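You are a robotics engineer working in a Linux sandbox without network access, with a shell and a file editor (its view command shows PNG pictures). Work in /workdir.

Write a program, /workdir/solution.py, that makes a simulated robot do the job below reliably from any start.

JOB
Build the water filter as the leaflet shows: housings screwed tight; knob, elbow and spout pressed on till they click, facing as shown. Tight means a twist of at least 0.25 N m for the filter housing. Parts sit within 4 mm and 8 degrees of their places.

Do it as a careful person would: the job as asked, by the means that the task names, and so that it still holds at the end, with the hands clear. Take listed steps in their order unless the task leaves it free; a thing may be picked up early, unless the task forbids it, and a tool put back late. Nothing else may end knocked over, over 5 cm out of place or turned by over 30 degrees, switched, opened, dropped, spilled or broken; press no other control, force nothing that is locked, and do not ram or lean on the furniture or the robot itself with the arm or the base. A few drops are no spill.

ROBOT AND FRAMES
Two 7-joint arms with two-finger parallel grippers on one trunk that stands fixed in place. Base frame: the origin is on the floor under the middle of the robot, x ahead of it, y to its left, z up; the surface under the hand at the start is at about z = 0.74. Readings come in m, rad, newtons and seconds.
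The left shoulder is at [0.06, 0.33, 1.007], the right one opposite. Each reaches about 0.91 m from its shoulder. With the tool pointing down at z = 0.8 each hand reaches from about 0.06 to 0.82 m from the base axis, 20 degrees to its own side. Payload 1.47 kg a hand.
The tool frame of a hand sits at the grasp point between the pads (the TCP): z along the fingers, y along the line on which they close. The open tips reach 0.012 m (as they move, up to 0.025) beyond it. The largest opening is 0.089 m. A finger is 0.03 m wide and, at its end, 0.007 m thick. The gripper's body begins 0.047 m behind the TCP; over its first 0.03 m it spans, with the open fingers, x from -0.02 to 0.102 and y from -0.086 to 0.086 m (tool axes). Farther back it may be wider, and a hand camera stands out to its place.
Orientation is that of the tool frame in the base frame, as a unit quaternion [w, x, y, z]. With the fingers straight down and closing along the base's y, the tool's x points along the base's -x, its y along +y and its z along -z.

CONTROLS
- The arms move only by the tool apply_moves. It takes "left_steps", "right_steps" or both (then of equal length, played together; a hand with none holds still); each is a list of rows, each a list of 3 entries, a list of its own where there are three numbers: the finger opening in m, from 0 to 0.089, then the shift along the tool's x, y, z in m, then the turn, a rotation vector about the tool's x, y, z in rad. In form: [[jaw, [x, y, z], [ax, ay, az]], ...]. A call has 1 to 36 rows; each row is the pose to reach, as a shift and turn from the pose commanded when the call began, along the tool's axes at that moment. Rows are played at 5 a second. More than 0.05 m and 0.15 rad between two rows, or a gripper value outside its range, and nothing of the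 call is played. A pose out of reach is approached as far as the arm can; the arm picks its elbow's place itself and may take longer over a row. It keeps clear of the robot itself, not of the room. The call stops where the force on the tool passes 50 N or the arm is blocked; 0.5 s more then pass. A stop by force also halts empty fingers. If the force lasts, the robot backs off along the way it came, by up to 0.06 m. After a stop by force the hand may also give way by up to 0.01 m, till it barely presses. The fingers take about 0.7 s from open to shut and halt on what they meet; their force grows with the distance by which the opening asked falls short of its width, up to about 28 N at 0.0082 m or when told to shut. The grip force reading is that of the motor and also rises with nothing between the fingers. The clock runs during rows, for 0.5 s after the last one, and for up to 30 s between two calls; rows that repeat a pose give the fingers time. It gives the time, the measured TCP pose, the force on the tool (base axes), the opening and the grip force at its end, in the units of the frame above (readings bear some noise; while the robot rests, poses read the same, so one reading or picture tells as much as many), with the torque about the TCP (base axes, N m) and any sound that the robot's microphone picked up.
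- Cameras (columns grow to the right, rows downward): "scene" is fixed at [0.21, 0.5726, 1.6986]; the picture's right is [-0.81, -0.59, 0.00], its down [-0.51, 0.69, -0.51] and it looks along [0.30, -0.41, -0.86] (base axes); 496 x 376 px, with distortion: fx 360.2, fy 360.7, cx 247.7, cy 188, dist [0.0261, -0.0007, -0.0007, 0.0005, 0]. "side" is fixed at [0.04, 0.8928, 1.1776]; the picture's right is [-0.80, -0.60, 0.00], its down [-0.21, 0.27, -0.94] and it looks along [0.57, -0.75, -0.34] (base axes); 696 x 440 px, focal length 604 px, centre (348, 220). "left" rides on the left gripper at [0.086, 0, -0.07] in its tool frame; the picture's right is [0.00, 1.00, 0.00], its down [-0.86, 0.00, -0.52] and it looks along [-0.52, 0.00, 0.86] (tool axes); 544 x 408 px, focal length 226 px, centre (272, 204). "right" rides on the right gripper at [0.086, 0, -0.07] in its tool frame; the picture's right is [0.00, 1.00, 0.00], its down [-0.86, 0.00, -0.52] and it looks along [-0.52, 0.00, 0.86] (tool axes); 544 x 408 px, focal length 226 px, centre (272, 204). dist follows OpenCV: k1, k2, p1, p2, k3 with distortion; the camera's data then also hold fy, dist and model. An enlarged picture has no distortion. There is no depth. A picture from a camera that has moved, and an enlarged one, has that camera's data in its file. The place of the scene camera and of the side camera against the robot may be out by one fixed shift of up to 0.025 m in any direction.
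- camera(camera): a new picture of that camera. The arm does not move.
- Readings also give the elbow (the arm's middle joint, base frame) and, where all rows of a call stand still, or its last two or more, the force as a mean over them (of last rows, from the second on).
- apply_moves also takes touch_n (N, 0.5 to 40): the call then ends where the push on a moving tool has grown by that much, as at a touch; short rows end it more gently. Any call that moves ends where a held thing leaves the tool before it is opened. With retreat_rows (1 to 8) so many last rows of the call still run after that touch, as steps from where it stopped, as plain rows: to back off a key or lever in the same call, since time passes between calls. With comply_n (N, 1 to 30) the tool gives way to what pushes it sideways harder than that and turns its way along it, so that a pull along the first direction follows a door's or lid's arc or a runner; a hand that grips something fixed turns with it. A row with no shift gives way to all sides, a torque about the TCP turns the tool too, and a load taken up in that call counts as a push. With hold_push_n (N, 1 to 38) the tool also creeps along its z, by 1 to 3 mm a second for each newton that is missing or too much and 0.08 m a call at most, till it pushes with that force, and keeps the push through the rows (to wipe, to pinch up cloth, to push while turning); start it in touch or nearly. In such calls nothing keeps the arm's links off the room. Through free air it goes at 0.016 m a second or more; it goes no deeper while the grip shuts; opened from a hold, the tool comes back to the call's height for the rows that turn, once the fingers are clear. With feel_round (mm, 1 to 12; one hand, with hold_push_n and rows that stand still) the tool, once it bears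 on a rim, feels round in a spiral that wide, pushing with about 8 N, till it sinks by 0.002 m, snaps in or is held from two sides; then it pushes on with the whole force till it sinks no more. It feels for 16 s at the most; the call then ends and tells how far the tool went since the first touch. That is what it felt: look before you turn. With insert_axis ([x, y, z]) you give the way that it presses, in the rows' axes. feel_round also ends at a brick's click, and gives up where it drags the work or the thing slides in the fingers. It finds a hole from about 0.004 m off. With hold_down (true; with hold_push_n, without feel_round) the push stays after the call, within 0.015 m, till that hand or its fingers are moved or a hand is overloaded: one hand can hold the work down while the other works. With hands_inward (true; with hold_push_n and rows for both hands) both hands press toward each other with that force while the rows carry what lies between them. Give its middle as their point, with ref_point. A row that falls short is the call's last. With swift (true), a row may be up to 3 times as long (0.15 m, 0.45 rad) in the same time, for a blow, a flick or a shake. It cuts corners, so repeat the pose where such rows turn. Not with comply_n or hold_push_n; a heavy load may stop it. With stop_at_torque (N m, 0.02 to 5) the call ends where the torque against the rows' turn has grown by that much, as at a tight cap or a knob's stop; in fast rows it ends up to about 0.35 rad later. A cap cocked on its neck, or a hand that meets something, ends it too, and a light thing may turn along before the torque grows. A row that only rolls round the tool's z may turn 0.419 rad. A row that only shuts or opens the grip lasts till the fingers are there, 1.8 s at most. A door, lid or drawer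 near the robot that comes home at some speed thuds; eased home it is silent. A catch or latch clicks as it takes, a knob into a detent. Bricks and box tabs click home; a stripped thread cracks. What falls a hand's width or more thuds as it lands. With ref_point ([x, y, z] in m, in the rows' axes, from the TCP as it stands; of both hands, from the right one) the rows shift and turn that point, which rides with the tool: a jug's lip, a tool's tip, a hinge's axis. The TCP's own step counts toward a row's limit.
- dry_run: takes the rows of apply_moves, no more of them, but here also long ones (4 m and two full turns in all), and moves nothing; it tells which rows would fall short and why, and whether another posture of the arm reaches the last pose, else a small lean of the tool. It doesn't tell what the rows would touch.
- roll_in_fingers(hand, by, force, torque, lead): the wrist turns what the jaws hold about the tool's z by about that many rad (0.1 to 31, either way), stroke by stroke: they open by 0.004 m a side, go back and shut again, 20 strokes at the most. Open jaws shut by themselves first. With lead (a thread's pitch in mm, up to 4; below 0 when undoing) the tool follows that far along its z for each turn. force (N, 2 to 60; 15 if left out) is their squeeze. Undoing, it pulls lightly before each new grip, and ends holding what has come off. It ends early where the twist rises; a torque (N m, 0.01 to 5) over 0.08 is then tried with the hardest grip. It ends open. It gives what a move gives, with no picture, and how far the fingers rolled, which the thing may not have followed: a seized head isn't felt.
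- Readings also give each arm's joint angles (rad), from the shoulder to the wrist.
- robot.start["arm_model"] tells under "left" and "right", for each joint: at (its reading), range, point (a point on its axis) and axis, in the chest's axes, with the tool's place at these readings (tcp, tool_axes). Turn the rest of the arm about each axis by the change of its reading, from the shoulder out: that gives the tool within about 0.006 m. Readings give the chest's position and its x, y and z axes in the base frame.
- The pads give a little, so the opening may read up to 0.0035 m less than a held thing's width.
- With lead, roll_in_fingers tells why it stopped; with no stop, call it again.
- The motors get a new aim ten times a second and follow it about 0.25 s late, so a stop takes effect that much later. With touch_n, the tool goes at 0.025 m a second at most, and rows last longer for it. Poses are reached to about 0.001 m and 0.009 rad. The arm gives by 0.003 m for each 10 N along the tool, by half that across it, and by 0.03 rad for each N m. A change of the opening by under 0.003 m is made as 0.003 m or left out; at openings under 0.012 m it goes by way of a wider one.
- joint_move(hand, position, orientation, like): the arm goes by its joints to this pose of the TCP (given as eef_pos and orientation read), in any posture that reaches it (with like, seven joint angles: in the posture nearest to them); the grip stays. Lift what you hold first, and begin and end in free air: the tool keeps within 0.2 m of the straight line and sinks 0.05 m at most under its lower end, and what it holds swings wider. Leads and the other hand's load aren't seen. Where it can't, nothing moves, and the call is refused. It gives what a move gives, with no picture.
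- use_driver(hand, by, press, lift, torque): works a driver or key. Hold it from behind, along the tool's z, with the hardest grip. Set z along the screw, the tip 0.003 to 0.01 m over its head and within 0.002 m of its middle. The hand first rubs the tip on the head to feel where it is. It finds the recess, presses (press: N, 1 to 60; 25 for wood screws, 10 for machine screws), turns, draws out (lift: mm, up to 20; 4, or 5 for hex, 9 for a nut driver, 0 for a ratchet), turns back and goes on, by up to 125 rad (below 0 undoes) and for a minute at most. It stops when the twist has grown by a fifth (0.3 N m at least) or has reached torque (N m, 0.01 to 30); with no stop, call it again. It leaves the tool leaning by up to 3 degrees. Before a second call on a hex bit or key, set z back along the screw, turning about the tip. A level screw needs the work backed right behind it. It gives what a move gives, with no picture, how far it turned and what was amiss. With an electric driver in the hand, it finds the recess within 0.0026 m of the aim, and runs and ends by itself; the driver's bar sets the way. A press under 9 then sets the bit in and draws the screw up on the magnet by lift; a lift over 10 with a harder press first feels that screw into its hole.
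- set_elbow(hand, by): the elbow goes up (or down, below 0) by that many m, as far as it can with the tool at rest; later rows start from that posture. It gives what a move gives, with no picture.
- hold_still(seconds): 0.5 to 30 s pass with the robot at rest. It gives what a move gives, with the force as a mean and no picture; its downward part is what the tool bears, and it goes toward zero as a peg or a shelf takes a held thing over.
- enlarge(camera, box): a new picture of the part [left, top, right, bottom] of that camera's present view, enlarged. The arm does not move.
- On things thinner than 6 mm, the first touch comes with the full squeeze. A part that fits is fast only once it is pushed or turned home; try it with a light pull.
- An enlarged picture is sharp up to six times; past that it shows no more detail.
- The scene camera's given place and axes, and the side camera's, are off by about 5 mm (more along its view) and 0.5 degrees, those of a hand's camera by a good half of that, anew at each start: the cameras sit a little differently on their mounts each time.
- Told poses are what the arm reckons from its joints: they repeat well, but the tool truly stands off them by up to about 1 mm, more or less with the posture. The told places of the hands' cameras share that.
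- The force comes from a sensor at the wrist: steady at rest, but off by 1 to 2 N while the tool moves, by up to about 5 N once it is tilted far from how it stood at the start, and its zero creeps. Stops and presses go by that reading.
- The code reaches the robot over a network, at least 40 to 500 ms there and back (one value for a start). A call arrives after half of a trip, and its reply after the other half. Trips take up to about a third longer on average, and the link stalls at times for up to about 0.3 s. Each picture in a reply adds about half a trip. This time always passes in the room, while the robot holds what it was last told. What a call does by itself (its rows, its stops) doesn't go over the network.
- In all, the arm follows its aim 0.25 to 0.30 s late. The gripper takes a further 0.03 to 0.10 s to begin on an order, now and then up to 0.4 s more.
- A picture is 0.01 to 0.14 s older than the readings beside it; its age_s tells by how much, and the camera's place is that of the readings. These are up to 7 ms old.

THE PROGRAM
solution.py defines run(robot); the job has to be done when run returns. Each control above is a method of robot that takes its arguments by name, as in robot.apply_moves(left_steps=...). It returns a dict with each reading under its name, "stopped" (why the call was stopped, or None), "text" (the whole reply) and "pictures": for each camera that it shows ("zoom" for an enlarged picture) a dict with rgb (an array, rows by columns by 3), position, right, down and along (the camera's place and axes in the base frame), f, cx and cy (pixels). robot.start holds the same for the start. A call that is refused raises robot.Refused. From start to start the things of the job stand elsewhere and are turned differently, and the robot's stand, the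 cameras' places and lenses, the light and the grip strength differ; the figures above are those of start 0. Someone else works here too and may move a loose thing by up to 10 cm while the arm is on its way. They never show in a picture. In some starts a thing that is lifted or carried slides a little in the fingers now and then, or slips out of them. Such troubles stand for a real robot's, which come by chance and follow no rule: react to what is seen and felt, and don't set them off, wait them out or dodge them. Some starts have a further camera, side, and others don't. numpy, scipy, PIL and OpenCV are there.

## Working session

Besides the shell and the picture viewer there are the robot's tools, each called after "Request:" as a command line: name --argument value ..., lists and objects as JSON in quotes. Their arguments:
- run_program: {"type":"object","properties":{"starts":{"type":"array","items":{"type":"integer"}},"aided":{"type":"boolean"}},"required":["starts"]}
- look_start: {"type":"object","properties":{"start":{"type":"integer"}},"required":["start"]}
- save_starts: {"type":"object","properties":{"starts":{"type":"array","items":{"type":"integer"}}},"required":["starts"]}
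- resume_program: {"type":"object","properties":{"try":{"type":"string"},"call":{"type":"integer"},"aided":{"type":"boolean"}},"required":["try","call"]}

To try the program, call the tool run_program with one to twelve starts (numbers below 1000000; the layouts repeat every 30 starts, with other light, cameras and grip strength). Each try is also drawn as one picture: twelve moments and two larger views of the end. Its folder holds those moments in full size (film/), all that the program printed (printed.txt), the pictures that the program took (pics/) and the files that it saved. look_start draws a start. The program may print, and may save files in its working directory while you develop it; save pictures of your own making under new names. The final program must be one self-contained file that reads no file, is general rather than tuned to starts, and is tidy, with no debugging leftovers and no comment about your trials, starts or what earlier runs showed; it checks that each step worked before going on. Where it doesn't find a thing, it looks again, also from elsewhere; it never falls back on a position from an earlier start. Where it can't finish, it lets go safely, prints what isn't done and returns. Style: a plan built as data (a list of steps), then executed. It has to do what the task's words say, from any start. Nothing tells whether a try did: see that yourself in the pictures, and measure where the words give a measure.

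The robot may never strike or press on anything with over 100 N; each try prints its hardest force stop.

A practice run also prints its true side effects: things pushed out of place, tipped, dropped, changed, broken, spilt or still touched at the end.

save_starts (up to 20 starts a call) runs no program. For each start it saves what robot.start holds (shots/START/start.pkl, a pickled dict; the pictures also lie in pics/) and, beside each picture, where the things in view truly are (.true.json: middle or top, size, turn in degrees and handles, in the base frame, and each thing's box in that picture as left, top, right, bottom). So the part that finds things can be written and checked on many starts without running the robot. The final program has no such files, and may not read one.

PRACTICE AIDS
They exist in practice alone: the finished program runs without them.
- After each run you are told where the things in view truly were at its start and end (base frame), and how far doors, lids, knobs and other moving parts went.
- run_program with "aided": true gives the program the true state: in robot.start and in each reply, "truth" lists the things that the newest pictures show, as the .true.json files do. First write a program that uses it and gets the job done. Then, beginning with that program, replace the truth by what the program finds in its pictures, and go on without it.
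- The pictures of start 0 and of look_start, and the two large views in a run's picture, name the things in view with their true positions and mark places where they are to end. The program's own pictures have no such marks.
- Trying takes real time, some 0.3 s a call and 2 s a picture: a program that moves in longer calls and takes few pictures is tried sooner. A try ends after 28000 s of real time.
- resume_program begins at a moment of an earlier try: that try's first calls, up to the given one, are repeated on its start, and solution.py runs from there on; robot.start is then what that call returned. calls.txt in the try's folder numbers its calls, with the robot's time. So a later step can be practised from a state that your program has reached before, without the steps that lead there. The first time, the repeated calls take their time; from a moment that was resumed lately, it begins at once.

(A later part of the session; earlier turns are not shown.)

```bash
cd /workdir; cat src/60_planning.py
```

```text
# ---------------------------------------------------------------- choosing grips and paths

NEAR = 0.016
YAWS = np.arange(0, 360, 15)
SPINS = np.array([turn(Z, yaw * DEG) for yaw in YAWS])
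Grip = namedtuple("Grip", "hold pitch width opening loose yaws cost")
Move = namedtuple("Move", "cost hand thing grip hold target")
Target = namedtuple("Target", "pose any_yaw mate short depth upright_tool", defaults=(None, 0.0, 0.0, False))


@lru_cache(None)
def hand_points(millimetres):
    """Points over the hand at a jaw opening, and the room that each should be given."""
    fingers = [carry(s.pose, s.surface(4 * MM if k % 4 < 2 else 7 * MM))
               for k, s in enumerate(finger_solids(millimetres * MM))]
    points = np.vstack(fingers + [carry(s.pose, s.surface(11 * MM)) for s in HAND_BODY])
    return points, np.interp(points[:, 2], (-0.15, -0.05, 0), (12 * MM, 4 * MM, 0))


class Room:
    """The scene as obstacles."""

    def __init__(self, scene, but=()):
        self.obstacles = [(thing, thing.cloud.min(0) - NEAR - 0.01, thing.cloud.max(0) + NEAR + 0.01,
                           [(inverse(T @ s.pose), s) for T, s in thing.placed_solids()])
                          for thing in scene.things if thing not in but]

    def gaps(self, points, margins):
        """The least distance from the points to the table (under None) and to each thing near them."""
        gaps, low, high = {None: (points[:, 2] - margins).min() - TABLE}, points.min(0), points.max(0)
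        for thing, first, last, solids in self.obstacles:
            if (first < high).all() and (last > low).all():
                near = ((points > first) & (points < last)).all(1)
                if near.any():
                    gaps[thing] = min((s.depth(carry(back, points[near])) - margins[near]).min() for back, s in solids)
        return gaps

    def hand_gaps(self, T, opening, load=None):
        points, margins = hand_points(round(opening / MM))
        if load is not None:
            points, margins = np.vstack([points, load]), np.concatenate([margins, np.zeros(len(load))])
        return self.gaps(carry(T, points), margins)

    def crowding(self, T, opening, meant=()):
        """A cost for bringing the hand down to T; infinite if it would touch something.

        The first of the things meant is the one that is lifted straight up from there.
        """
        gaps = {}
        for P, lifted in ([(drawn_back(T, height), ()) for height in (0, 0.012, 0.03, 0.055)]
                          + [(raised(T, height), meant[:1]) for height in (0.02, 0.045) if T[2, 2] > -0.99]):
            for thing, gap in self.hand_gaps(P, opening).items():
                if thing not in lifted:
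                    gaps[thing] = min(gap, gaps.get(thing, 1))
                    if gap < 0.5 * MM and (thing is None or thing.kind.sure):
                        return np.inf
        return sum(2 * ramp(gap, 3 * MM, 0) ** 2 if thing is None or thing in meant or thing.kind in (BASE, RACK, STAND)
                   else 5 * ramp(gap, NEAR, 0) ** 3 for thing, gap in gaps.items())

    def path(self, hand, goal, opening):
        """Poses that take the hand and what it holds to the goal, as low as is clear."""
        load = carry(hand.hold, hand.held.kind.cloud) if hand.held else None
        ends = [self.hand_gaps(T, opening, load) for T in (hand.aim, goal)]
        routes = [[goal]]
        for rise, back in product((0, 0.03, 0.06, 0.1, 0.15, 0.2, 0.26), (0, 0.07)):
            top = max(hand.aim[2, 3], goal[2, 3]) + rise
            routes.append([pose(-back * unit((T[:3, 3] - hand.shoulder) * (1, 1, 0))) @ raised(T, top - T[2, 3])
                           for T in (hand.aim, goal)] + [goal])
        best = (-np.inf, None)
        for route in routes:
            poses, here = [], hand.aim
            for corner in route:
                if distance(here, corner) > MM or corner is goal:
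                    poses, here = poses + hand.between(here, corner, 0.04), corner
            worst = 0.0 if hand.stretch(np.array(poses)).max() < max(0.99, hand.stretch(goal) + 0.005) else -0.004
            for A, B in zip([hand.aim] + poses, poses):
                for T in hand.between(A, B, 0.021, 0.1):
                    gaps = self.hand_gaps(T, opening, load)
                    worst = min([worst] + [gap - min(NEAR, *(end.get(thing, 1) - MM for end in ends))
                                           for thing, gap in gaps.items()])
                if worst < best[0]:
                    break
            if worst > best[0]:
                best = (worst, poses)
            if worst >= 0:
                break
        return best[1]


def grips(width, span, wanted, pitches, tips, aside=0, yaws=YAWS, slack=14, loosen=9, spin=0, corner=None):
    """Ways to grip across a part's upright axis, in mm and degrees.

    The pads are to cover a wanted length of the span of heights. tips lists the heights at which
    the axis may pass the fingers' ends; a pitch of 90 grips the side, and one of 180 the foot.
    """
    result, axis = [], np.arange(span[0] + 0.5, span[1])[:, None] * Z * MM
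    reach = tip_reach(width * MM)
    for pitch, tip in product(pitches, tips):
        slant = min(abs(pitch), 180 - abs(pitch))
        corners = (0,) if slant in (0, 90) else (0, 7, 13) if slant <= 30 else (0, -4, -8)
        for off, deep in product(corners if corner is None else [corner], (3, 6, 11) if slant == 90 else (0,)):
            height, side = (tip, np.sign(pitch)) if abs(pitch) <= 90 else (sum(span) - tip, -np.sign(pitch))
            hold = (turn(Z, spin * DEG) @ shift(0, aside * MM, height * MM) @ DOWNWARD @ turn(Y, pitch * DEG)
                    @ shift(side * off * MM, 0, deep * MM - reach))
            x, _, z = carry(inverse(hold), axis).T
            covered = np.sum((np.abs(x) < PAD_HALF) & (z < reach) & (z > reach - 36 * MM))
            if covered >= 0.45 * wanted:
                cost = 6 * max(1 - covered / wanted, 0) + 0.04 * abs(off) + (3 / deep if deep else 0)
                result.append(Grip(hold, pitch, width * MM, min((width + slack) * MM, WIDEST),
                                   (width + loosen) * MM, yaws, cost))
    return result


SLIGHT, STEEP = (0, -10, 10, -20, 20, -30, 30), (-40, 40, -50, 50, -60, 60)
SIDEWAYS, FROM_FOOT = (-90, 90), (-130, 130, -140, 140)
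GRIPS = {RING: [grip for side in (-1, 1) for width, pitches, tips, corner in (
                    (10.5, [0], (-1.2, 0.7), 0), (7.8, (-10, 10), [-1], 5), (6.2, (-20, 20), [-1.2], 9.5))
                for grip in grips(width, (0, 4), 4, pitches, tips, side * (28 - width / 2),
                                  slack=19.5 - width, loosen=15 - width, corner=corner)],
         PLUG: grips(30, (8, 18), 8, SLIGHT + STEEP + FROM_FOOT, (9.5, 11, 12.5)),
         HOUSING: grips(52, (13, 98), 28, SLIGHT + STEEP + FROM_FOOT, (66, 52))
         + grips(52, (13, 98), 28, SIDEWAYS, (45, 65)),
         KNOB: grips(28, (0, 19), 13, SLIGHT + STEEP + FROM_FOOT, (3, 6, 9)) + grips(28, (0, 19), 13, SIDEWAYS, (9,)),
         CUP: grips(55, (0, 20), 11, SLIGHT, (7, 10, 13)),
         GRATE: grips(55, (5, 15), 8, SLIGHT, (6.5, 8, 10)),
         ELBOW: grips(19, (16, 40), 20, SLIGHT + STEEP[:2], (19, 22), yaws=(90, 270))
         + [grip for side, spin, (pitches, tips) in product((-1, 1), (-9.6, 0, 9.6),
                                                            ((SLIGHT + STEEP, (22, 25)), (SIDEWAYS, (28,))))
            for grip in grips(39.5, (27, 37), 9, pitches, tips, side * 10.3, (90 - side * 90,), spin=spin)],
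         SPOUT: grips(9.4, (31, 100), 17, STEEP[2:], (47,), yaws=(90, 270), slack=16),
         **dict.fromkeys(CARTRIDGES.values(), grips(35, (0, 74), 28, SLIGHT + STEEP + FROM_FOOT, (44, 30))
                         + grips(35, (0, 74), 28, SIDEWAYS, (37,)))}


def best_move(hand, thing, target, scene):
    """The cheapest grip with which a hand can take a thing to a target, or None."""
    choice = [grip for grip in GRIPS[thing.kind] if grip.pitch == 0 or not target.upright_tool]
    holds = SPINS @ np.array([grip.hold for grip in choice])[:, None]
    tools = np.stack([thing.pose @ holds, target.pose @ holds])
    rooms = (Room(scene), Room(scene, [thing]))
    lean, slant = np.arccos(np.clip(-tools[..., 2, 2], -1, 1)), np.abs(tools[..., 2, 1])
    costs = hand.strain(tools) + (lean / (30 * DEG)) ** 2 + (slant / 0.25) ** 2
    costs[(lean > 72 * DEG) | (slant > 0.4)] = np.inf
    costs[0] += [np.where(np.isin(YAWS, grip.yaws), grip.cost, np.inf) for grip in choice]
    unchecked = np.full(costs.shape, 0.4)
    while True:
        at_start, at_goal = costs + unchecked
        total = at_start + (at_goal.min(1, keepdims=True) if target.any_yaw else at_goal)
        g, a = np.unravel_index(total.argmin(), total.shape)
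        b = at_goal[g].argmin() if target.any_yaw else a
        if not np.isfinite(total[g, a]):
            return None
        if not unchecked[0, g, a] and not unchecked[1, g, b]:
            return Move(total[g, a] + 2 * distance(thing.pose, target.pose), hand, thing, choice[g], holds[g, a],
                        target._replace(pose=target.pose @ SPINS[b] @ SPINS[a].T))
        end, k, opening = (0, a, choice[g].opening) if unchecked[0, g, a] else (1, b, choice[g].loose)
        costs[end, g, k] += rooms[end].crowding(tools[end, g, k], opening, (thing, target.mate))
        unchecked[end, g, k] = 0


def free_spots(scene, thing, count):
    """Clear places on the table, well apart, if possible where both hands reach."""
    spots = np.array(list(product(np.arange(0.31, 0.66, 0.015), np.arange(-0.45, 0.46, 0.015))))
    taken = np.vstack([other.cloud[:, :2] for other in scene.things if other is not thing])
    room = KDTree(taken).query(spots)[0] - thing.kind.reach
    merit = np.minimum(room, 0.05) - 0.12 * np.abs(spots[:, 1]) - 0.1 * np.abs(spots[:, 0] - 0.42)
    merit[room < 0.01] -= 1
    for _ in range(count):
        spot = spots[merit.argmax()]
        merit[np.linalg.norm(spots - spot, axis=1) < 0.09] -= 2
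        yield shift(*spot, TABLE)


def find_route(hands, thing, target, scene):
    """The cheapest list of moves that brings a thing to the target, or [] if there is none.

    On the way the thing may be laid down anew, and stood up: on the table, or loosely in its seat.
    """
    def leg(start, goal):
        actual, thing.pose = thing.pose, start
        moves = [best_move(hand, thing, goal, scene) for hand in hands]
        thing.pose = actual
        return min(filter(None, moves), key=lambda move: move.cost, default=None)

    def direct(start):
        return list(filter(None, [leg(start, target)]))

    def by_way_of(stops, onward, start):
        firsts = sorted(filter(None, (leg(start, stop) for stop in stops)), key=lambda move: move.cost)
        best = []
        for first in firsts:
            if route_cost([first]) + 4 < route_cost(best):
                rest = onward(first.target.pose)
                best = min(best, rest and [first] + rest, key=route_cost)
        return best

    def standing_up(start):
        best = direct(start)
        return best if route_cost(best) < 11 else min(best, by_way_of(standing, direct, start), key=route_cost)

    spots, kind = list(free_spots(scene, thing, 4)), thing.kind
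    standing = [Target(spot, True) for spot in spots] if kind.round else [target._replace(any_yaw=True)]
    lying = [Target(spot @ turn(Z, yaw * DEG - heading(rest[:3, 2])) @ rest, kind.round)
             for spot in spots[:3] for rest in kind.rests if abs(rest[2, 2]) < 0.3 for yaw in (130, 180, 230)]
    best = standing_up(thing.pose)
    return best if route_cost(best) < 24 else min(best, by_way_of(lying, standing_up, thing.pose), key=route_cost)


def route_cost(moves):
    return sum(move.cost + 4 for move in moves) if moves else np.inf
```

```bash
cd /workdir; cat src/70_handling.py src/80_steps.py
```

```text
# ---------------------------------------------------------------- looking, taking and putting

SURVEY = [(0.50, 0.03, -0.08), (0.62, 0.16, 0.05), (0.52, 0.32, -0.1), (0.68, 0.47, 0.02), (0.52, 0.52, -0.03)]
SECOND_SURVEY = [(0.40, 0.10, 0.03), (0.74, 0.18, -0.05), (0.42, 0.42, 0.06), (0.76, 0.40, -0.12)]
NEAR_SURVEY = [(-0.04, 0.04, -0.08), (0.03, 0.0, 0.06), (0.0, -0.05, -0.02)]
HOVER, SPOUT_WEIGHT = 0.025, 0.75


def hover_over(thing, T):
    return drawn_back(T, np.clip(thing.cloud[:, 2].max() + 0.045 - T[2, 3], 0.07, 0.1))


class Worker:
    """The two hands and what they know of the table."""

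    def __init__(self, robot):
        self.scene, self.lost = Scene(), []
        self.hands = [Hand(robot, "left"), Hand(robot, "right")]

    # -- getting about

    def travel(self, hand, goal, jaw=None):
        """Go to a pose through free air, with the other hand out of the way."""
        for other in self.hands:
            if other is not hand or (abs(hand.joints[2]) > 0.8 and not hand.held):
                self.park(other)
        self.fly(hand, goal, jaw)

    def fly(self, hand, goal, jaw=None):
        poses = Room(self.scene, [hand.held]).path(hand, goal, max(jaw or 0, hand.opening))
        hand.jaw = jaw or hand.jaw
        stopped = hand.play(poses)
        self.check_hold(hand)
        if stopped:
            raise Trouble(f"the {hand.side} hand was stopped on its way")

    def park(self, hand):
        if distance(hand.pose, hand.home) > 0.01:
            self.fly(hand, hand.home)
        if abs(hand.joints[2]) > 0.3:
            hand.raise_elbow()

    def miss(self, thing, why):
        """Note that a thing has to be looked for, and give up this try."""
        thing.built_in = False
        self.lost.append(thing)
        raise Trouble(f"the {thing.kind.name} {why}")

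    def check_hold(self, hand):
        if hand.held and hand.opening < 2.5 * MM:
            thing, hand.held = hand.held, None
            hand.set_jaw(0.02)
            self.miss(thing, "slipped out of the fingers")

    # -- looking

    def overview(self, hand, places, height=0.41):
        views = []
        for x, y, ahead in places:
            self.travel(hand, hand.viewpoint(np.array([x, y * hand.sign, TABLE]), height, 90 * DEG, ahead * X), WIDEST)
            views.append(hand.wide_view())
        return views

    def calibrate(self, hand, base):
        """Find how the hand's camera sits; gives the base's pose as this hand sees it."""
        middle, views = carry(base.pose, (-0.03, -0.02, DECK * MM)), []
        for turned, aside in ((50, -0.06 * X), (150, 0.05 * hand.sign * Y), (250, -0.06 * X + 0.1 * hand.sign * Y)):
            self.travel(hand, hand.viewpoint(middle, 0.26, turned * DEG, aside), 0.056)
            hand.play([hand.aim])
            views.append(hand.picture((108, 24, 436, 270)))
        self.travel(hand, hand.viewpoint(np.array([0.5, 0.35 * hand.sign, TABLE]), 0.3, 180 * DEG), 0.056)
        seen, support = calibrate(hand, base.pose, views, hand.picture((172, 215, 372, 365)))
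        if support < CLEAR:
            raise Trouble(f"the {hand.side} camera does not show the base clearly")
        return frame((*seen[:2, 3], TABLE), Z, seen[:3, 0])

    def survey(self):
        """Find everything on the table, and how the cameras sit on the hands."""
        self.scene, views = Scene(), []
        for hand in self.hands:
            views += self.overview(hand, SURVEY)
            hand.wood = wood_tone(views[-len(SURVEY):])
        base = Thing(BASE, np.eye(4))
        if self.scene.search([base], views, rests=[shift(z=TABLE)], yaws=FACING):
            raise Trouble("the base was not found")
        left, right = self.hands
        base.pose = self.calibrate(right, base)
        left.correct_by(pose((base.pose - self.calibrate(left, base))[:3, 3]))
        for hand in self.hands:
            if self.scene.take_stock(views):
                views += self.overview(hand, SECOND_SURVEY, 0.33)
        self.scene.take_stock(views)
        self.scene.note_clutter(views)

    def look_down_on(self, hand, thing):
        top = np.array([*thing.middle[:2], thing.cloud[:, 2].max()])
        self.travel(hand, hand.viewpoint(top, 0.19, 110 * DEG))
        hand.play([hand.aim])
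        return hand.view_of(thing.cloud, 0.02)

    def review(self, point, lost=()):
        """Look round a point, and farther till the lost things are found; notes whatever has moved."""
        x, y, _ = point
        hands = sorted(self.hands, key=lambda hand: -hand.sign * y)
        near = [(x + dx, abs(y) + dy, ahead) for dx, dy, ahead in NEAR_SURVEY]
        views = []
        for hand, places, height in [(hands[0], near, 0.33), *product(hands, [SURVEY], [0.41]),
                                     *product(hands, [SECOND_SURVEY], [0.33])]:
            views += self.overview(hand, places, height)
            wanted = list(dict.fromkeys([*lost, *self.scene.doubtful(views)]))
            lost = [thing for thing in self.scene.search_closely(wanted, views) if thing in lost]
            if not lost:
                return
        self.scene.things = [thing for thing in self.scene.things if thing not in lost]
        raise Trouble(f"the {lost[0].kind.name} was not found")

    def sight(self, thing, views, span):
        """Correct a resting thing's pose from close pictures; gives whether it was seen."""
        screens = self.scene.screens([thing])
        spin = 0 if thing.kind.round and abs(thing.pose[2, 2]) > 0.99 else 8
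        T, support = locate(thing.kind, thing.pose, views, (span, span, 0, 0, 0, spin), screens)
        leaning_in_bush = thing.kind is SPOUT and T[2, 2] > 0.99
        if leaning_in_bush:
            T, support = fit(SPOUT, T, views, (2, 2, 0, 2, 2, 4), (3, 2, 1.2, 0.7), screens, pose(T[:3, 3]))
        score = support * np.sqrt(colour_fit(thing.kind, T, views, screens))
        if score > SEEN:
            thing.pose = frame(T[:3, 3], Z, T[:3, 0]) if leaning_in_bush else T
        return score > SEEN

    def sight_held(self, hand, view):
        """Correct the pose in which the hand holds its thing; gives whether it was seen.

        A slide along the fingers is hard to tell from the picture, so it needs a clearly better fit.
        """
        kind, T = hand.held.kind, view.tool @ hand.hold
        pads = view.tool @ shift(z=tip_reach(hand.opening) - 0.01)
        sway, spin = 3 if kind is RING else 1, 0.7 if kind.round else 3
        slid = locate(kind, T, [view], (10, 0, 10, 0, 10, 0), pivot=pads)[0]
        slid, slid_support = fit(kind, slid, [view], (3, sway, 3, 0.7, 3, spin), pivot=pads)
        T, support = fit(kind, T, [view], (3, sway, 0, 0.7, 3, spin), (3, 2, 1.2, 0.7), pivot=pads)
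        if slid_support > support + 0.08:
            T, support = slid, slid_support
        if support > CLEAR:
            hand.hold, hand.held.pose = inverse(view.tool) @ T, T
        return support > CLEAR

    # -- taking and putting

    def take(self, move):
        hand, thing = move.hand, move.thing
        thing.haunts = [thing.pose, raised(move.target.pose, -move.target.short)]
        views = [self.look_down_on(hand, thing)] if thing.kind is SPOUT else []
        self.travel(hand, hover_over(thing, thing.pose @ move.hold), move.grip.opening)
        hand.play([hand.aim])
        if not self.sight(thing, views + [hand.view_of(thing.cloud, 0.02)], 6):
            self.miss(thing, "is not where it was")
        grip = thing.pose @ move.hold
        hand.go(hover_over(thing, grip))
        if hand.go(drawn_back(grip, 4 * MM), 0.02, touch_n=6):
            hand.shunned.append(grip)
            self.miss(thing, "was in the fingers' way")
        hand.go_exactly(grip, touch_n=6)
        if thing.kind is RING and thing.pose[2, 3] < self.scene.floor(thing.middle) + 2 * MM:
            hand.go(raised(grip, -3 * MM), 0.001, touch_n=3)
        unladen = hand.force[2]
        hand.set_jaw(0)
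        least = 3 * MM if thing.kind is RING else move.grip.width - 3.5 * MM
        if not least < hand.opening < move.grip.width + 3.5 * MM:
            hand.set_jaw(move.grip.opening)
            hand.shunned.append(grip)
            self.miss(thing, "did not come between the fingers")
        hand.hold = inverse(hand.pose) @ thing.pose
        hand.hold[1, 3] = inverse(move.hold)[1, 3]
        hand.held, hand.grip = thing, move.grip
        self.lift(hand, unladen)

    def lift(self, hand, unladen):
        """Lift what has been gripped; if it sticks, or its stand comes up too, put it back."""
        thing, grip = hand.held, hand.aim
        stuck = hand.go(raised(grip, 0.035), 0.005, rest=3 * (thing.kind is SPOUT), touch_n=10)
        self.check_hold(hand)
        if stuck or (thing.kind is SPOUT and unladen - hand.force[2] > 2 * SPOUT_WEIGHT):
            hand.go(grip, 0.003, touch_n=4 + 10 * bool(stuck))
            self.let_go(hand)
            self.miss(thing, "does not come free")

    def line_up(self, hand, target):
        """Hover over the target and look at it and at the held thing; gives the target's pose as seen."""
        thing, mate = hand.held, target.mate
        self.travel(hand, raised(target.pose @ inverse(hand.hold), target.depth + HOVER))
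        hand.play([hand.aim])
        self.check_hold(hand)
        view = hand.view_of(np.vstack([thing.cloud, carry(target.pose, thing.kind.cloud)]), 0.02)
        if not self.sight_held(hand, view):
            raise Trouble(f"the {thing.kind.name} has turned in the fingers")
        if mate is None or mate.kind is BASE:
            return target.pose
        T, support = locate(mate.kind, mate.pose, [view], (3, 3, 0, 0, 0, 0), self.scene.screens([mate]))
        if support < SEEN:
            self.miss(mate, "is not in its place")
        return pose(0.6 * (T - mate.pose)[:3, 3]) @ target.pose

    def lower(self, hand, T, depth):
        """Lower the held thing till it bears; if that is on a rim, feel for the way in."""
        hand.go_exactly(raised(T, depth + HOVER))
        hand.clicked = False
        touched = (hand.go(raised(T, depth + 5 * MM), 0.005, rest=3, touch_n=4)
                   or hand.go(raised(T, -10 * MM), 0.0015, touch_n=3))
        self.check_hold(hand)
        if touched and depth and hand.pose[2, 3] - T[2, 3] > min(depth / 2, 5 * MM):
            hand.play([hand.aim] * 2, hold_push_n=8, feel_round=4, insert_axis=(-hand.aim[2, :3]).tolist())
            self.check_hold(hand)
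        return touched and hand.pose[2, 3] - T[2, 3] < max(depth - 3 * MM, 4 * MM if depth else 12 * MM)

    def put(self, hand, target):
        """Bring the held thing to rest at the target, still in the fingers."""
        for _ in range(3):
            if self.lower(hand, self.line_up(hand, target) @ inverse(hand.hold), target.depth):
                return
            hand.go(raised(hand.aim, target.depth + HOVER), 0.012)
        raise Trouble(f"the {hand.held.kind.name} does not go in")

    def let_go(self, hand, lands=None):
        thing, hand.held = hand.held, None
        hand.set_jaw(hand.grip.loose)
        thing.pose = thing.pose if lands is None else lands
        hand.go(hover_over(thing, hand.aim), 0.015)

    def put_away(self, hand):
        """Set the held thing down on a clear spot, as it hangs in the fingers."""
        thing = hand.held
        way = next(free_spots(self.scene, thing, 1))[:3, 3] - (*thing.middle[:2], thing.cloud[:, 2].min())
        T = pose(way) @ hand.aim
        self.travel(hand, raised(T, 0.05))
        hand.go(raised(T, -0.03), 0.003, touch_n=4)
        self.let_go(hand)
        self.lost.append(thing)

    def free_hands(self):
        for hand in sorted(self.hands, key=lambda hand: hand.pose[2, 3]):
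            if hand.aim[2, 3] < 0.85 or (hand.held and hand.aim[2, 3] < 0.9):
                hand.go(raised(hand.aim, min(0.9 - hand.aim[2, 3], 0.08)), 0.02)
            if hand.held:
                self.put_away(hand)

    def recover(self):
        """Get the hands free, and find what went astray in the last try."""
        self.free_hands()
        lost, self.lost = self.lost, []
        if lost:
            self.review(lost[0].middle, lost)


# ---------------------------------------------------------------- making the parts fast

PRESS_LIMIT = 32
TIGHT, THREAD_LEAD = 0.35, 4


def lay_in(worker, hand, seat):
    worker.let_go(hand, seat)


def ring_on_neck(worker, hand, ring, seat):
    """See whether a ring lies at the foot of its neck or has caught on the rim, one side up."""
    views, screens = [hand.view_of(carry(seat, RING.cloud), 0.015)], worker.scene.screens([ring])
    caught = [seat @ shift(z=10.5 * MM) @ turn(axis, 18 * DEG) @ shift(z=-2 * MM) for axis in around(EVERY_YAW)]
    fits = [fit(RING, T, views, spread, (3, 2, 1.2, 0.7), screens)
            for T, spread in [(seat, (1.5, 1.5, 0, 0, 0, 0)), *product(caught, [(1.5, 1.5, 1, 5, 5, 0)])]]
    T, support = max(fits, key=lambda one: one[1])
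    if support < 0.6:
        worker.miss(ring, "is not on its neck")
    ring.pose = T


def stroke_down(worker, ring, seat, clear):
    """Stroke a caught ring's high side outward and down, with the fingertips clear (m) of the neck's axis."""
    outward, room = unit(-ring.pose[:3, 2] * (1, 1, 0)), Room(worker.scene, [ring])

    def tips_at(quarter, radius, height):
        place = seat[:3, 3] + (radius + (PAD_HALF, 7 * MM)[quarter % 2]) * outward + (height + tip_reach(0)) * Z
        return tool_pose(place, heading(outward) + quarter * np.pi / 2)

    hand, quarter = min(product(worker.hands, range(4)),
                        key=lambda way: way[0].strain(tips_at(way[1], clear, 0.02)) + 0.5 * (way[1] % 2)
                        + room.crowding(tips_at(way[1], clear, 0.02), 0) + 2 * distance(way[0].pose, seat))
    hand.set_jaw(0)
    worker.travel(hand, tips_at(quarter, 0.012, 0.045))
    hand.go_exactly(tips_at(quarter, 0.012, 0.028))
    hand.go(tips_at(quarter, clear, 0.016), 0.002, touch_n=5)
    hand.go(tips_at(quarter, clear, hand.aim[2, 3] - tip_reach(0) - seat[2, 3]), 0.0015, rest=2)
    hand.go(tips_at(quarter, clear, 0.005), 0.002, touch_n=8)
    hand.go(tips_at(quarter, clear, 0.07), 0.015)
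    return hand


def settle_ring(worker, hand, ring, seat):
    for clear in (24.5, 25.5, 24, 26):
        ring_on_neck(worker, hand, ring, seat)
        if ring.sits_at(seat):
            return
        hand = stroke_down(worker, ring, seat, clear * MM)
    raise Trouble("the sealing ring stays caught on the rim")


def press(hand, give):
    """Push straight down, harder and harder, till it clicks or the tool has sunk by give (m).

    The tool yields to sideways forces, which would cock the part.
    """
    top, before = hand.pose[2, 3], hand.force
    while not hand.clicked and hand.force[2] - before[2] < PRESS_LIMIT and top - hand.pose[2, 3] < give:
        way = (hand.force - before) * (0.2 * MM, 0.2 * MM, 0) - 1.2 * MM * Z
        if top - hand.aim[2, 3] > give + 0.015 or hand.go(pose(way) @ hand.aim):
            break
    hand.go(hand.pose, 0.005)


def press_with_fingertips(worker, hand, thing):
    top = carry(thing.pose, (0, 0, thing.kind.height + tip_reach(0)))
    room = Room(worker.scene)
    T = min((tool_pose(top, yaw * DEG) for yaw in YAWS),
            key=lambda T: hand.strain(T) + room.crowding(raised(T, 0.004), 0))
    hand.set_jaw(0)
    worker.travel(hand, raised(T, HOVER))
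    hand.go_exactly(raised(T, 0.008))
    hand.go(raised(T, -0.006), 0.0015, touch_n=3)
    press(hand, 0.005)
    hand.go(hover_over(thing, T), 0.015)


def click_in(worker, hand, seat):
    """Press a part home in the grip; one that slides in the fingers first is pressed on its top."""
    thing = hand.held
    press(hand, 0.012 if thing.kind is SPOUT else 0.006)
    worker.let_go(hand, seat)
    if not hand.clicked and thing.kind is not SPOUT:
        press_with_fingertips(worker, hand, thing)
    if not hand.clicked:
        worker.miss(thing, "did not click")
    thing.fast = True


def screw_on(worker, hand, seat):
    """Turn a housing down its thread till it is tight; one that binds early is turned back."""
    thing, hand.held = hand.held, None
    hand.set_jaw(hand.grip.loose)
    hand.go_exactly(frame((*thing.pose[:2, 3], hand.pose[2, 3]), -Z, hand.pose[:3, 0]))
    rolled, tight = 0.0, False
    for _ in range(5):
        if not tight:
            more, tight = hand.roll(11, TIGHT, THREAD_LEAD)
            rolled += more
    if tight and rolled > 10:
        thing.pose = seat
    elif tight:
        hand.roll(-rolled - 1, 2 * TIGHT, -THREAD_LEAD)
    hand.set_jaw(hand.grip.loose)
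    hand.go(hover_over(thing, hand.aim), 0.015)
    if thing.pose is not seat:
        worker.miss(thing, "did not take its thread")
    for inside in worker.scene.things:
        inside.fast |= distance(inside.pose, raised(seat, 0.03)) < 0.04 and inside.built_in or inside is thing


# ---------------------------------------------------------------- the plan

Step = namedtuple("Step", "words kind mate seat short depth fix")


def on_deck(at, height=0.0):
    return shift(at[0] * MM, at[1] * MM, (DECK + height) * MM)


STAGES = list(zip(("left", "middle", "right"), NECKS, CARTRIDGES.values()))

# seat: where the part ends, on its mate. short: how far above the seat (mm) it first comes
# to rest in the fingers. depth: how far (mm) it has gone into or over its mate by then.
PLAN = [
    *(Step(f"ring round the {side} neck", RING, BASE, on_deck(at), 18.5, 0, lay_in)
      for side, at, _ in STAGES),
    *(Step(f"{cartridge.name} into the {side} neck", cartridge, BASE, on_deck(at), 0, 17, lay_in)
      for side, at, cartridge in STAGES),
    *(Step(f"plug into the {cartridge.name}", PLUG, cartridge, shift(z=66 * MM), 0, 8, lay_in)
      for _, _, cartridge in STAGES),
    *(Step(f"housing screwed onto the {side} neck", HOUSING, BASE, on_deck(at, 4), 11, 69, screw_on)
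      for side, at, _ in STAGES),
    Step("knob pressed onto the valve", KNOB, BASE, on_deck(VALVE, 4.5), 1.3, 11, click_in),
    Step("elbow pressed into the inlet", ELBOW, BASE, on_deck(INLET, 2), 1.3, 16, click_in),
    Step("cup into its seat", CUP, BASE, on_deck(CUP_SEAT), 0, 5, lay_in),
    Step("grate onto the cup", GRATE, CUP, shift(z=15 * MM), 0, 5, lay_in),
    Step("spout pressed into the outlet", SPOUT, BASE, on_deck(OUTLET, 14), 1.3, 14, click_in),
]
TRIES = 7


def fetch(worker, step, loose, target):
    """Bring one of the loose parts to the target; gives the last move, with the part still held."""
    route = min((find_route(worker.hands, thing, target, worker.scene) for thing in loose), key=route_cost)
    if not route:
        raise Trouble(f"no hand can take the {step.kind.name} there")
    for move in route:
        worker.take(move)
        worker.put(move.hand, move.target)
        if move is not route[-1]:
            worker.let_go(move.hand, move.target.pose)
    return route[-1]


def check_seat(worker, hand, thing, seat):
    """A click or a tight thread shows that a round part is home; the others are looked at."""
    if thing.kind is RING:
        settle_ring(worker, hand, thing, seat)
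    elif not (thing.fast and thing.kind.round):
        views = [hand.view_of(thing.cloud, 0.02)] + ([worker.look_down_on(hand, thing)] if thing.kind is SPOUT else [])
        if not (worker.sight(thing, views, 5) and thing.sits_at(seat)):
            worker.miss(thing, "does not sit in its place")


def build_in(worker, step):
    """Fetch a part, fit it and check that it sits in its place; gives the part."""
    worker.recover()
    scene = worker.scene
    mate = scene.every(step.mate)[0]
    seat = mate.pose @ step.seat
    if all(thing.built_in for thing in scene.every(step.kind)):
        worker.review(seat[:3, 3], [Thing(step.kind, seat)])
    loose = [thing for thing in scene.every(step.kind) if not thing.built_in]
    thing = min(loose, key=lambda thing: distance(thing.pose, seat))
    on_neck = step.kind is RING and np.linalg.norm(thing.middle - seat[:3, 3] - 0.008 * Z) < 0.009
    if thing.fast or on_neck or (step.fix is lay_in and thing.sits_at(seat)):
        hand = min(worker.hands, key=lambda hand: hand.stretch(tool_pose(thing.middle, 0)))
        worker.look_down_on(hand, thing)
    else:
        move = fetch(worker, step, loose, Target(raised(seat, step.short * MM), step.kind.round, mate,
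                                                 step.short * MM, step.depth * MM, step.fix is screw_on))
        hand, thing, seat = move.hand, move.thing, raised(move.target.pose, -step.short * MM)
        step.fix(worker, hand, seat)
    check_seat(worker, hand, thing, seat)
    thing.built_in = True
    return thing


def attempt(words, action, *arguments):
    """Do something that may fail; gives its result, or says why it failed and gives None."""
    try:
        return action(*arguments) or True
    except Exception as trouble:
        print(f"{words}: {trouble}")
        return None


def run(robot):
    worker, parts = Worker(robot), {}
    tries = dict.fromkeys((step.words for step in PLAN), TRIES)

    def undone():
        return [step for step in PLAN if not (parts.get(step.words) and parts[step.words].built_in)]

    if any(attempt("survey", worker.survey) for _ in range(3)):
        while undone() and tries[undone()[0].words]:
            step = undone()[0]
            tries[step.words] -= 1
            parts[step.words] = attempt(step.words, build_in, worker, step)
            if not undone():
                attempt("last look", worker.review, parts[step.words].middle)
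    attempt("letting go", worker.free_hands)
    for hand in worker.hands:
        attempt("hands clear", worker.park, hand)
    print(f"Not done from this step on: {undone()[0].words}." if undone() else "The water filter is built.")
```

```bash
cd /workdir; cat exp/dbg.py tools/lib.py tools/sub.py tools/fk.py; ls tools exp
```

```text
# ---- development hooks
import pickle, time, glob, os, traceback
np.set_printoptions(precision=4, suppress=True, linewidth=250)
_views = []; _log = open('log.txt', 'w'); _state = dict(calls=0, t=0, truth=None, known={})
def log(*a): print('[%d %.0fs]' % (_state['calls'], _state['t']), *a, file=_log, flush=True)
_print = print
def print(*a, **k):
    if 'file' not in k: log('PRINT', *a)
    _print(*a, **k)
def mm(v): return (np.asarray(v)*1000).round(1)
_oldpic = Hand.picture
def _pic(self, box):
    v = _oldpic(self, box)
    _views.append(None); v.number = len(_views)
    w = _state.get('worker')
    pickle.dump(dict(side=self.side, opening=v.opening, lens=self.lens_error, offset=self.offset, wood=self.wood, truth=_state['truth'], call=_state['calls'],
        held=self.held and self.held.kind.name, hold=self.hold, things=w and [(t.kind.name, t.pose, t.built_in) for t in w.scene.things],
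        pic=dict(rgb=(v.rgb*255).round().astype('u1'), position=v.told[:3,3], right=v.told[:3,0], down=v.told[:3,1], along=v.told[:3,2], f=v.focal, cx=v.principal[0]+.5, cy=v.principal[1]+.5)), open('v%03d.pkl' % v.number, 'wb'))
    return v
Hand.picture = _pic
_oldread = Hand.read
def _read(self, reply):
    r = _oldread(self, reply)
    if reply is not self.robot.start:
        _state['calls'] += 1; _state['text'] = reply['text']
        _state['t'] = reply.get('time', _state['t'])
        if reply.get('truth'): _state['truth'] = reply['truth']
        if self.side + '_eef_pos' in reply:
            extra = [l for l in reply['text'].split('\n')[1:] if any(k in l for k in ('reach', 'sound', 'heard', 'click', 'felt', 'feel', 'rolled', 'thud', 'since'))]
            st = str(reply['stopped'] or '').replace('the force on the tool changed by as much as was asked', 'TOUCH')[:90]
            log('  .', self.side[0], self.pose[:3,3], 'w%.1f' % (self.opening*1000), 'F', self.force.round(1), 'J3 %.1f J7 %.1f' % (self.joints[2], self.joints[6]), st, *[e[:170] for e in extra])
    return r
Hand.read = _read
def _wrap(cls, name, show):
    old = getattr(cls, name)
    def new(self, *a, **k):
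        return show(old, self, *a, **k)
    setattr(cls, name, new)
_oldlocate = locate
def locate(kind, T, views, spans, screens=(), pivot=None):
    R, s = _oldlocate(kind, T, views, spans, screens, pivot)
    if len(views) <= 2 and _state.get('surveyed'):
        log('locate v%d' % views[0].number, kind.name, 'HELD' if pivot is not None else '', 'sup %.2f col %.2f' % (s, colour_fit(kind, R, views, screens)), 'moved', mm(carry(R, kind.centre)-carry(T, kind.centre)), (T[:3,:3]@rotation_vector(T, R)/DEG).round(1), _truth(kind, R))
    return R, s
def _truth(kind, T):
    c = carry(T, kind.centre); ts = [t for t in _state['truth'] or [] if t['name'] == kind.name]
    if not ts: return ''
    t = min(ts, key=lambda t: np.linalg.norm(t['centre']-c)); return 'TRUTH-est %s tilt %s yaw %s' % (mm(t['centre']-c), t['tilt'], t['yaw'])
def _held(old, self, hand, view):
    b = hand.hold; s = old(self, hand, view); c = hand.held.kind.centre
    log('held v%d' % view.number, hand.held.kind.name, s, 'moved', mm(carry(hand.hold, c)-carry(b, c)), (b[:3,:3]@rotation_vector(b, hand.hold)/DEG).round(1), _truth(hand.held.kind, hand.held.pose)); return s
_wrap(Worker, 'sight_held', _held)
def _cal(old, self, hand, base):
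    s = old(self, hand, base); L = hand.lens_error
    log('calibrated', hand.side, s[:3,3], mm(L[:3,3]), mm(rotation_vector(np.eye(4), L))); return s
_wrap(Worker, 'calibrate', _cal)
def _survey(old, self):
    r = old(self); _state['surveyed'] = True; log('SCENE', [(t.kind.name[:8], t.middle.round(3).tolist()) for t in self.scene.things]); return r
_wrap(Worker, 'survey', _survey)
def _lower(old, self, hand, T, depth):
    r = old(self, hand, T, depth); log('LOWERED', hand.held.kind.name, bool(r), mm(hand.pose[:3,3]-T[:3,3])); return r
_wrap(Worker, 'lower', _lower)
def describe(m):
    if not m: return 'none'
    h=m.hold; P=m.thing.pose@h; G=m.target.pose@h
    f=lambda T:'yaw%d lean%d'%(heading(-T[:3,0])/DEG,angle_between(T[:3,2],-Z)/DEG)
    return '%s %s c%.1f g%.1f w%.0f p%d [%s>%s] to %s'%(m.thing.kind.name,m.hand.side[0],m.cost,m.grip.cost,m.grip.width*1000,m.grip.pitch,f(P),f(G),m.target.pose[:3,3].round(3))
def _take(old, self, move):
    log('TAKE', move.thing.middle.round(3), describe(move)); return old(self, move)
_wrap(Worker, 'take', _take)
def _init(old, self, robot):
    _state['worker'] = self; _print(os.getcwd()); old(self, robot)
_wrap(Worker, '__init__', _init)
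def _claim(old, self, wanted, finds):
    r = old(self, wanted, finds)
    log('claim', ' | '.join('%s %.2f %s z%.1f' % (f.kind.name[:9], f.score, carry(f.pose, f.kind.centre).round(3), f.pose[2,2]) for f in sorted(finds, key=lambda f: -f.score) if f.score > 0.25), 'LEFT', [t.kind.name for t in r]); return r
_wrap(Scene, 'claim', _claim)

def _play(old, self, poses, **k):
    r = old(self, poses, **k)
    if poses and not r and 'hold_push_n' not in k and distance(self.pose, poses[-1]) > 0.004 and np.linalg.norm(self.force) < 6: log('SHORT', mm(poses[-1][:3,3]-self.pose[:3,3]), np.round(self.joints,2))
    return r
_wrap(Hand, 'play', _play)

def attempt(words, action, *arguments):
    try:
        r = action(*arguments) or True
        log('DONE', words); return r
    except Exception as trouble:
        if not isinstance(trouble, Trouble): log('EXC', traceback.format_exc()[-900:])
        print(f"{words[:24]}: {str(trouble)[:70]}")
_oldring = ring_on_neck
def ring_on_neck(worker, hand, ring, seat):
    _oldring(worker, hand, ring, seat); log('RING v%d' % len(_views), 'tilt %.0f' % (angle_between(ring.pose[:3,2], Z)/DEG), mm(ring.middle-seat[:3,3]), _truth(RING, ring.pose))
def _sight(old, self, thing, views, span):
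    r = old(self, thing, views, span)
    if not thing.kind.round: log('SIGHT', thing.kind.name, r, thing.pose[:3,3], 'yaw %.1f' % (heading(thing.pose[:3,0])/DEG))
    return r
_wrap(Worker, 'sight', _sight)
def _doubt(old, self, views):
    r = old(self, views); log('doubtful v%d' % views[-1].number, [(t.kind.name, t.middle.round(3).tolist()) for t in r]); return r
_wrap(Scene, 'doubtful', _doubt)
import sys, os, glob, pickle, time, json
os.environ['OMP_NUM_THREADS']='1'; os.environ['OPENBLAS_NUM_THREADS']='1'
src=''.join(open(f).read() for f in sorted(glob.glob('/workdir/src/*.py')))
exec(compile(src,'src','exec'))
np.set_printoptions(precision=4, suppress=True, linewidth=200)
class FakeRobot:
    def __init__(s,n): s.start=pickle.load(open(f'/workdir/shots/{n%30}/start.pkl','rb'))
def load_view(path,hands):
    d=pickle.load(open(path,'rb')); h=hands[d['side']]; h.opening=d['opening']
    v=View(h,d['pic']); v.saved=d; return v
def load_run(dirn,n):
    r=FakeRobot(n); hands={s:Hand(r,s) for s in ('left','right')}
    return hands,[load_view(f,hands) for f in sorted(glob.glob(dirn+'/v*.pkl'))]
def survey_dir(n): return '/workdir/runs/%s_start%d'%('011' if n==0 else '012',n)
def bgr(v): return cv2.cvtColor((v.rgb*255).astype('u1'),cv2.COLOR_RGB2BGR)
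def draw(v,things,scale=1,img=None,col=(0,255,0),screens=()):
    if img is None: img=cv2.resize(bgr(v),None,fx=scale,fy=scale,interpolation=cv2.INTER_CUBIC)
    for kind,T in things:
        m=v.visible_edges(T,kind,screens)
        for p in m.pixels: cv2.circle(img,(int(round(((p[0]+.5)*scale-.5)*16)),int(round(((p[1]+.5)*scale-.5)*16))),int(16*0.8),col,-1,cv2.LINE_AA,4)
    return img
def montage(imgs,cols,path,scale=1):
    h=max(i.shape[0] for i in imgs); w=max(i.shape[1] for i in imgs); rows=(len(imgs)+cols-1)//cols
    out=np.zeros((rows*h,cols*w,3),'u1')
    for k,i in enumerate(imgs): out[k//cols*h:k//cols*h+i.shape[0],k%cols*w:k%cols*w+i.shape[1]]=i
    cv2.imwrite(path,cv2.resize(out,None,fx=scale,fy=scale,interpolation=cv2.INTER_AREA))
KINDS={k.name:k for k in [BASE,RING,PLUG,HOUSING,KNOB,ELBOW,CUP,GRATE,SPOUT,RACK,STAND,LEAFLET,*CARTRIDGES.values()]}
def load_scene(n):
    d={}
    for f in glob.glob('/workdir/exp/scenes*.pkl'): d.update(pickle.load(open(f,'rb')))
    S=Scene(); S.things=[Thing(KINDS[k],T) for k,T in d[n]]; r=FakeRobot(n)
    return S,[Hand(r,s) for s in ('left','right')]
def describe(m):
    if not m: return 'none'
    h=m.hold; G=m.target.pose@h
    f=lambda T:'yaw%d lean%d'%(heading(-T[:3,0])/DEG,angle_between(T[:3,2],-Z)/DEG)
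    return '%s c%.1f w%.0f p%d>%s z%.1f %s'%(m.hand.side[0],m.cost,m.grip.width*1000,m.grip.pitch,f(G),m.target.pose[2,2],m.target.pose[:2,3].round(2))
def restore(v,hands):
    """scene and hand state as they were when the view was taken"""
    d=v.saved; h=hands[d['side']]; h.lens_error=d['lens']; h.offset=d.get('offset',np.eye(4)); h.wood=d['wood']
    S=Scene()
    for t in d['things']:
        if t[0] in KINDS: S.things.append(Thing(KINDS[t[0]],t[1])); S.things[-1].built_in=len(t)>2 and t[2]
    return S
def sub(f,a,b):
    import glob
    f=glob.glob('/workdir/src/%s*'%f)[0] if f[0].isdigit() else f
    s=open(f).read(); assert s.count(a)==1,(f,a,s.count(a)); open(f,'w').write(s.replace(a,b))
def between(f,a,b,new):
    import glob
    f=glob.glob('/workdir/src/%s*'%f)[0] if f[0].isdigit() else f
    s=open(f).read(); i=s.index(a); j=s.index(b,i) if b else len(s); open(f,'w').write(s[:i]+new+s[j:])
def fk(n,side,q):
    st=FakeRobot(n).start; m=st['arm_model'][side]; T=np.eye(4); pts=[]
    for a,p,ax,qq in zip(m['at'],m['point'],m['axis'],q):
        pts.append(carry(T,p)); T=T@pose(p)@turn(unit(np.array(ax)),qq-a)@pose(-np.array(p))
    C=pose(st['chest position'])
    return carry(C,np.array(pts)), C@T@pose(m['tcp'],np.array(m['tool_axes']).T)
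exp:
calib.pkl
dbg.py
e1.py
e10.py
e16.py
e17.py
e2.py
e3.py
e4.py
e5.py
e6.py
e7.py
e8.py
e9.py
lib0.py
scenes0.pkl
scenes6.pkl

tools:
build.sh
cal_left.pkl
cal_right.pkl
ctx.sh
evalheld.py
evalscene.py
fk.py
lib.py
meas.py
meas2.py
meas3.py
meas4.py
meas_base.py
mont.py
ortho0.py
plantest.py
show.py
stats.py
sub.py
```

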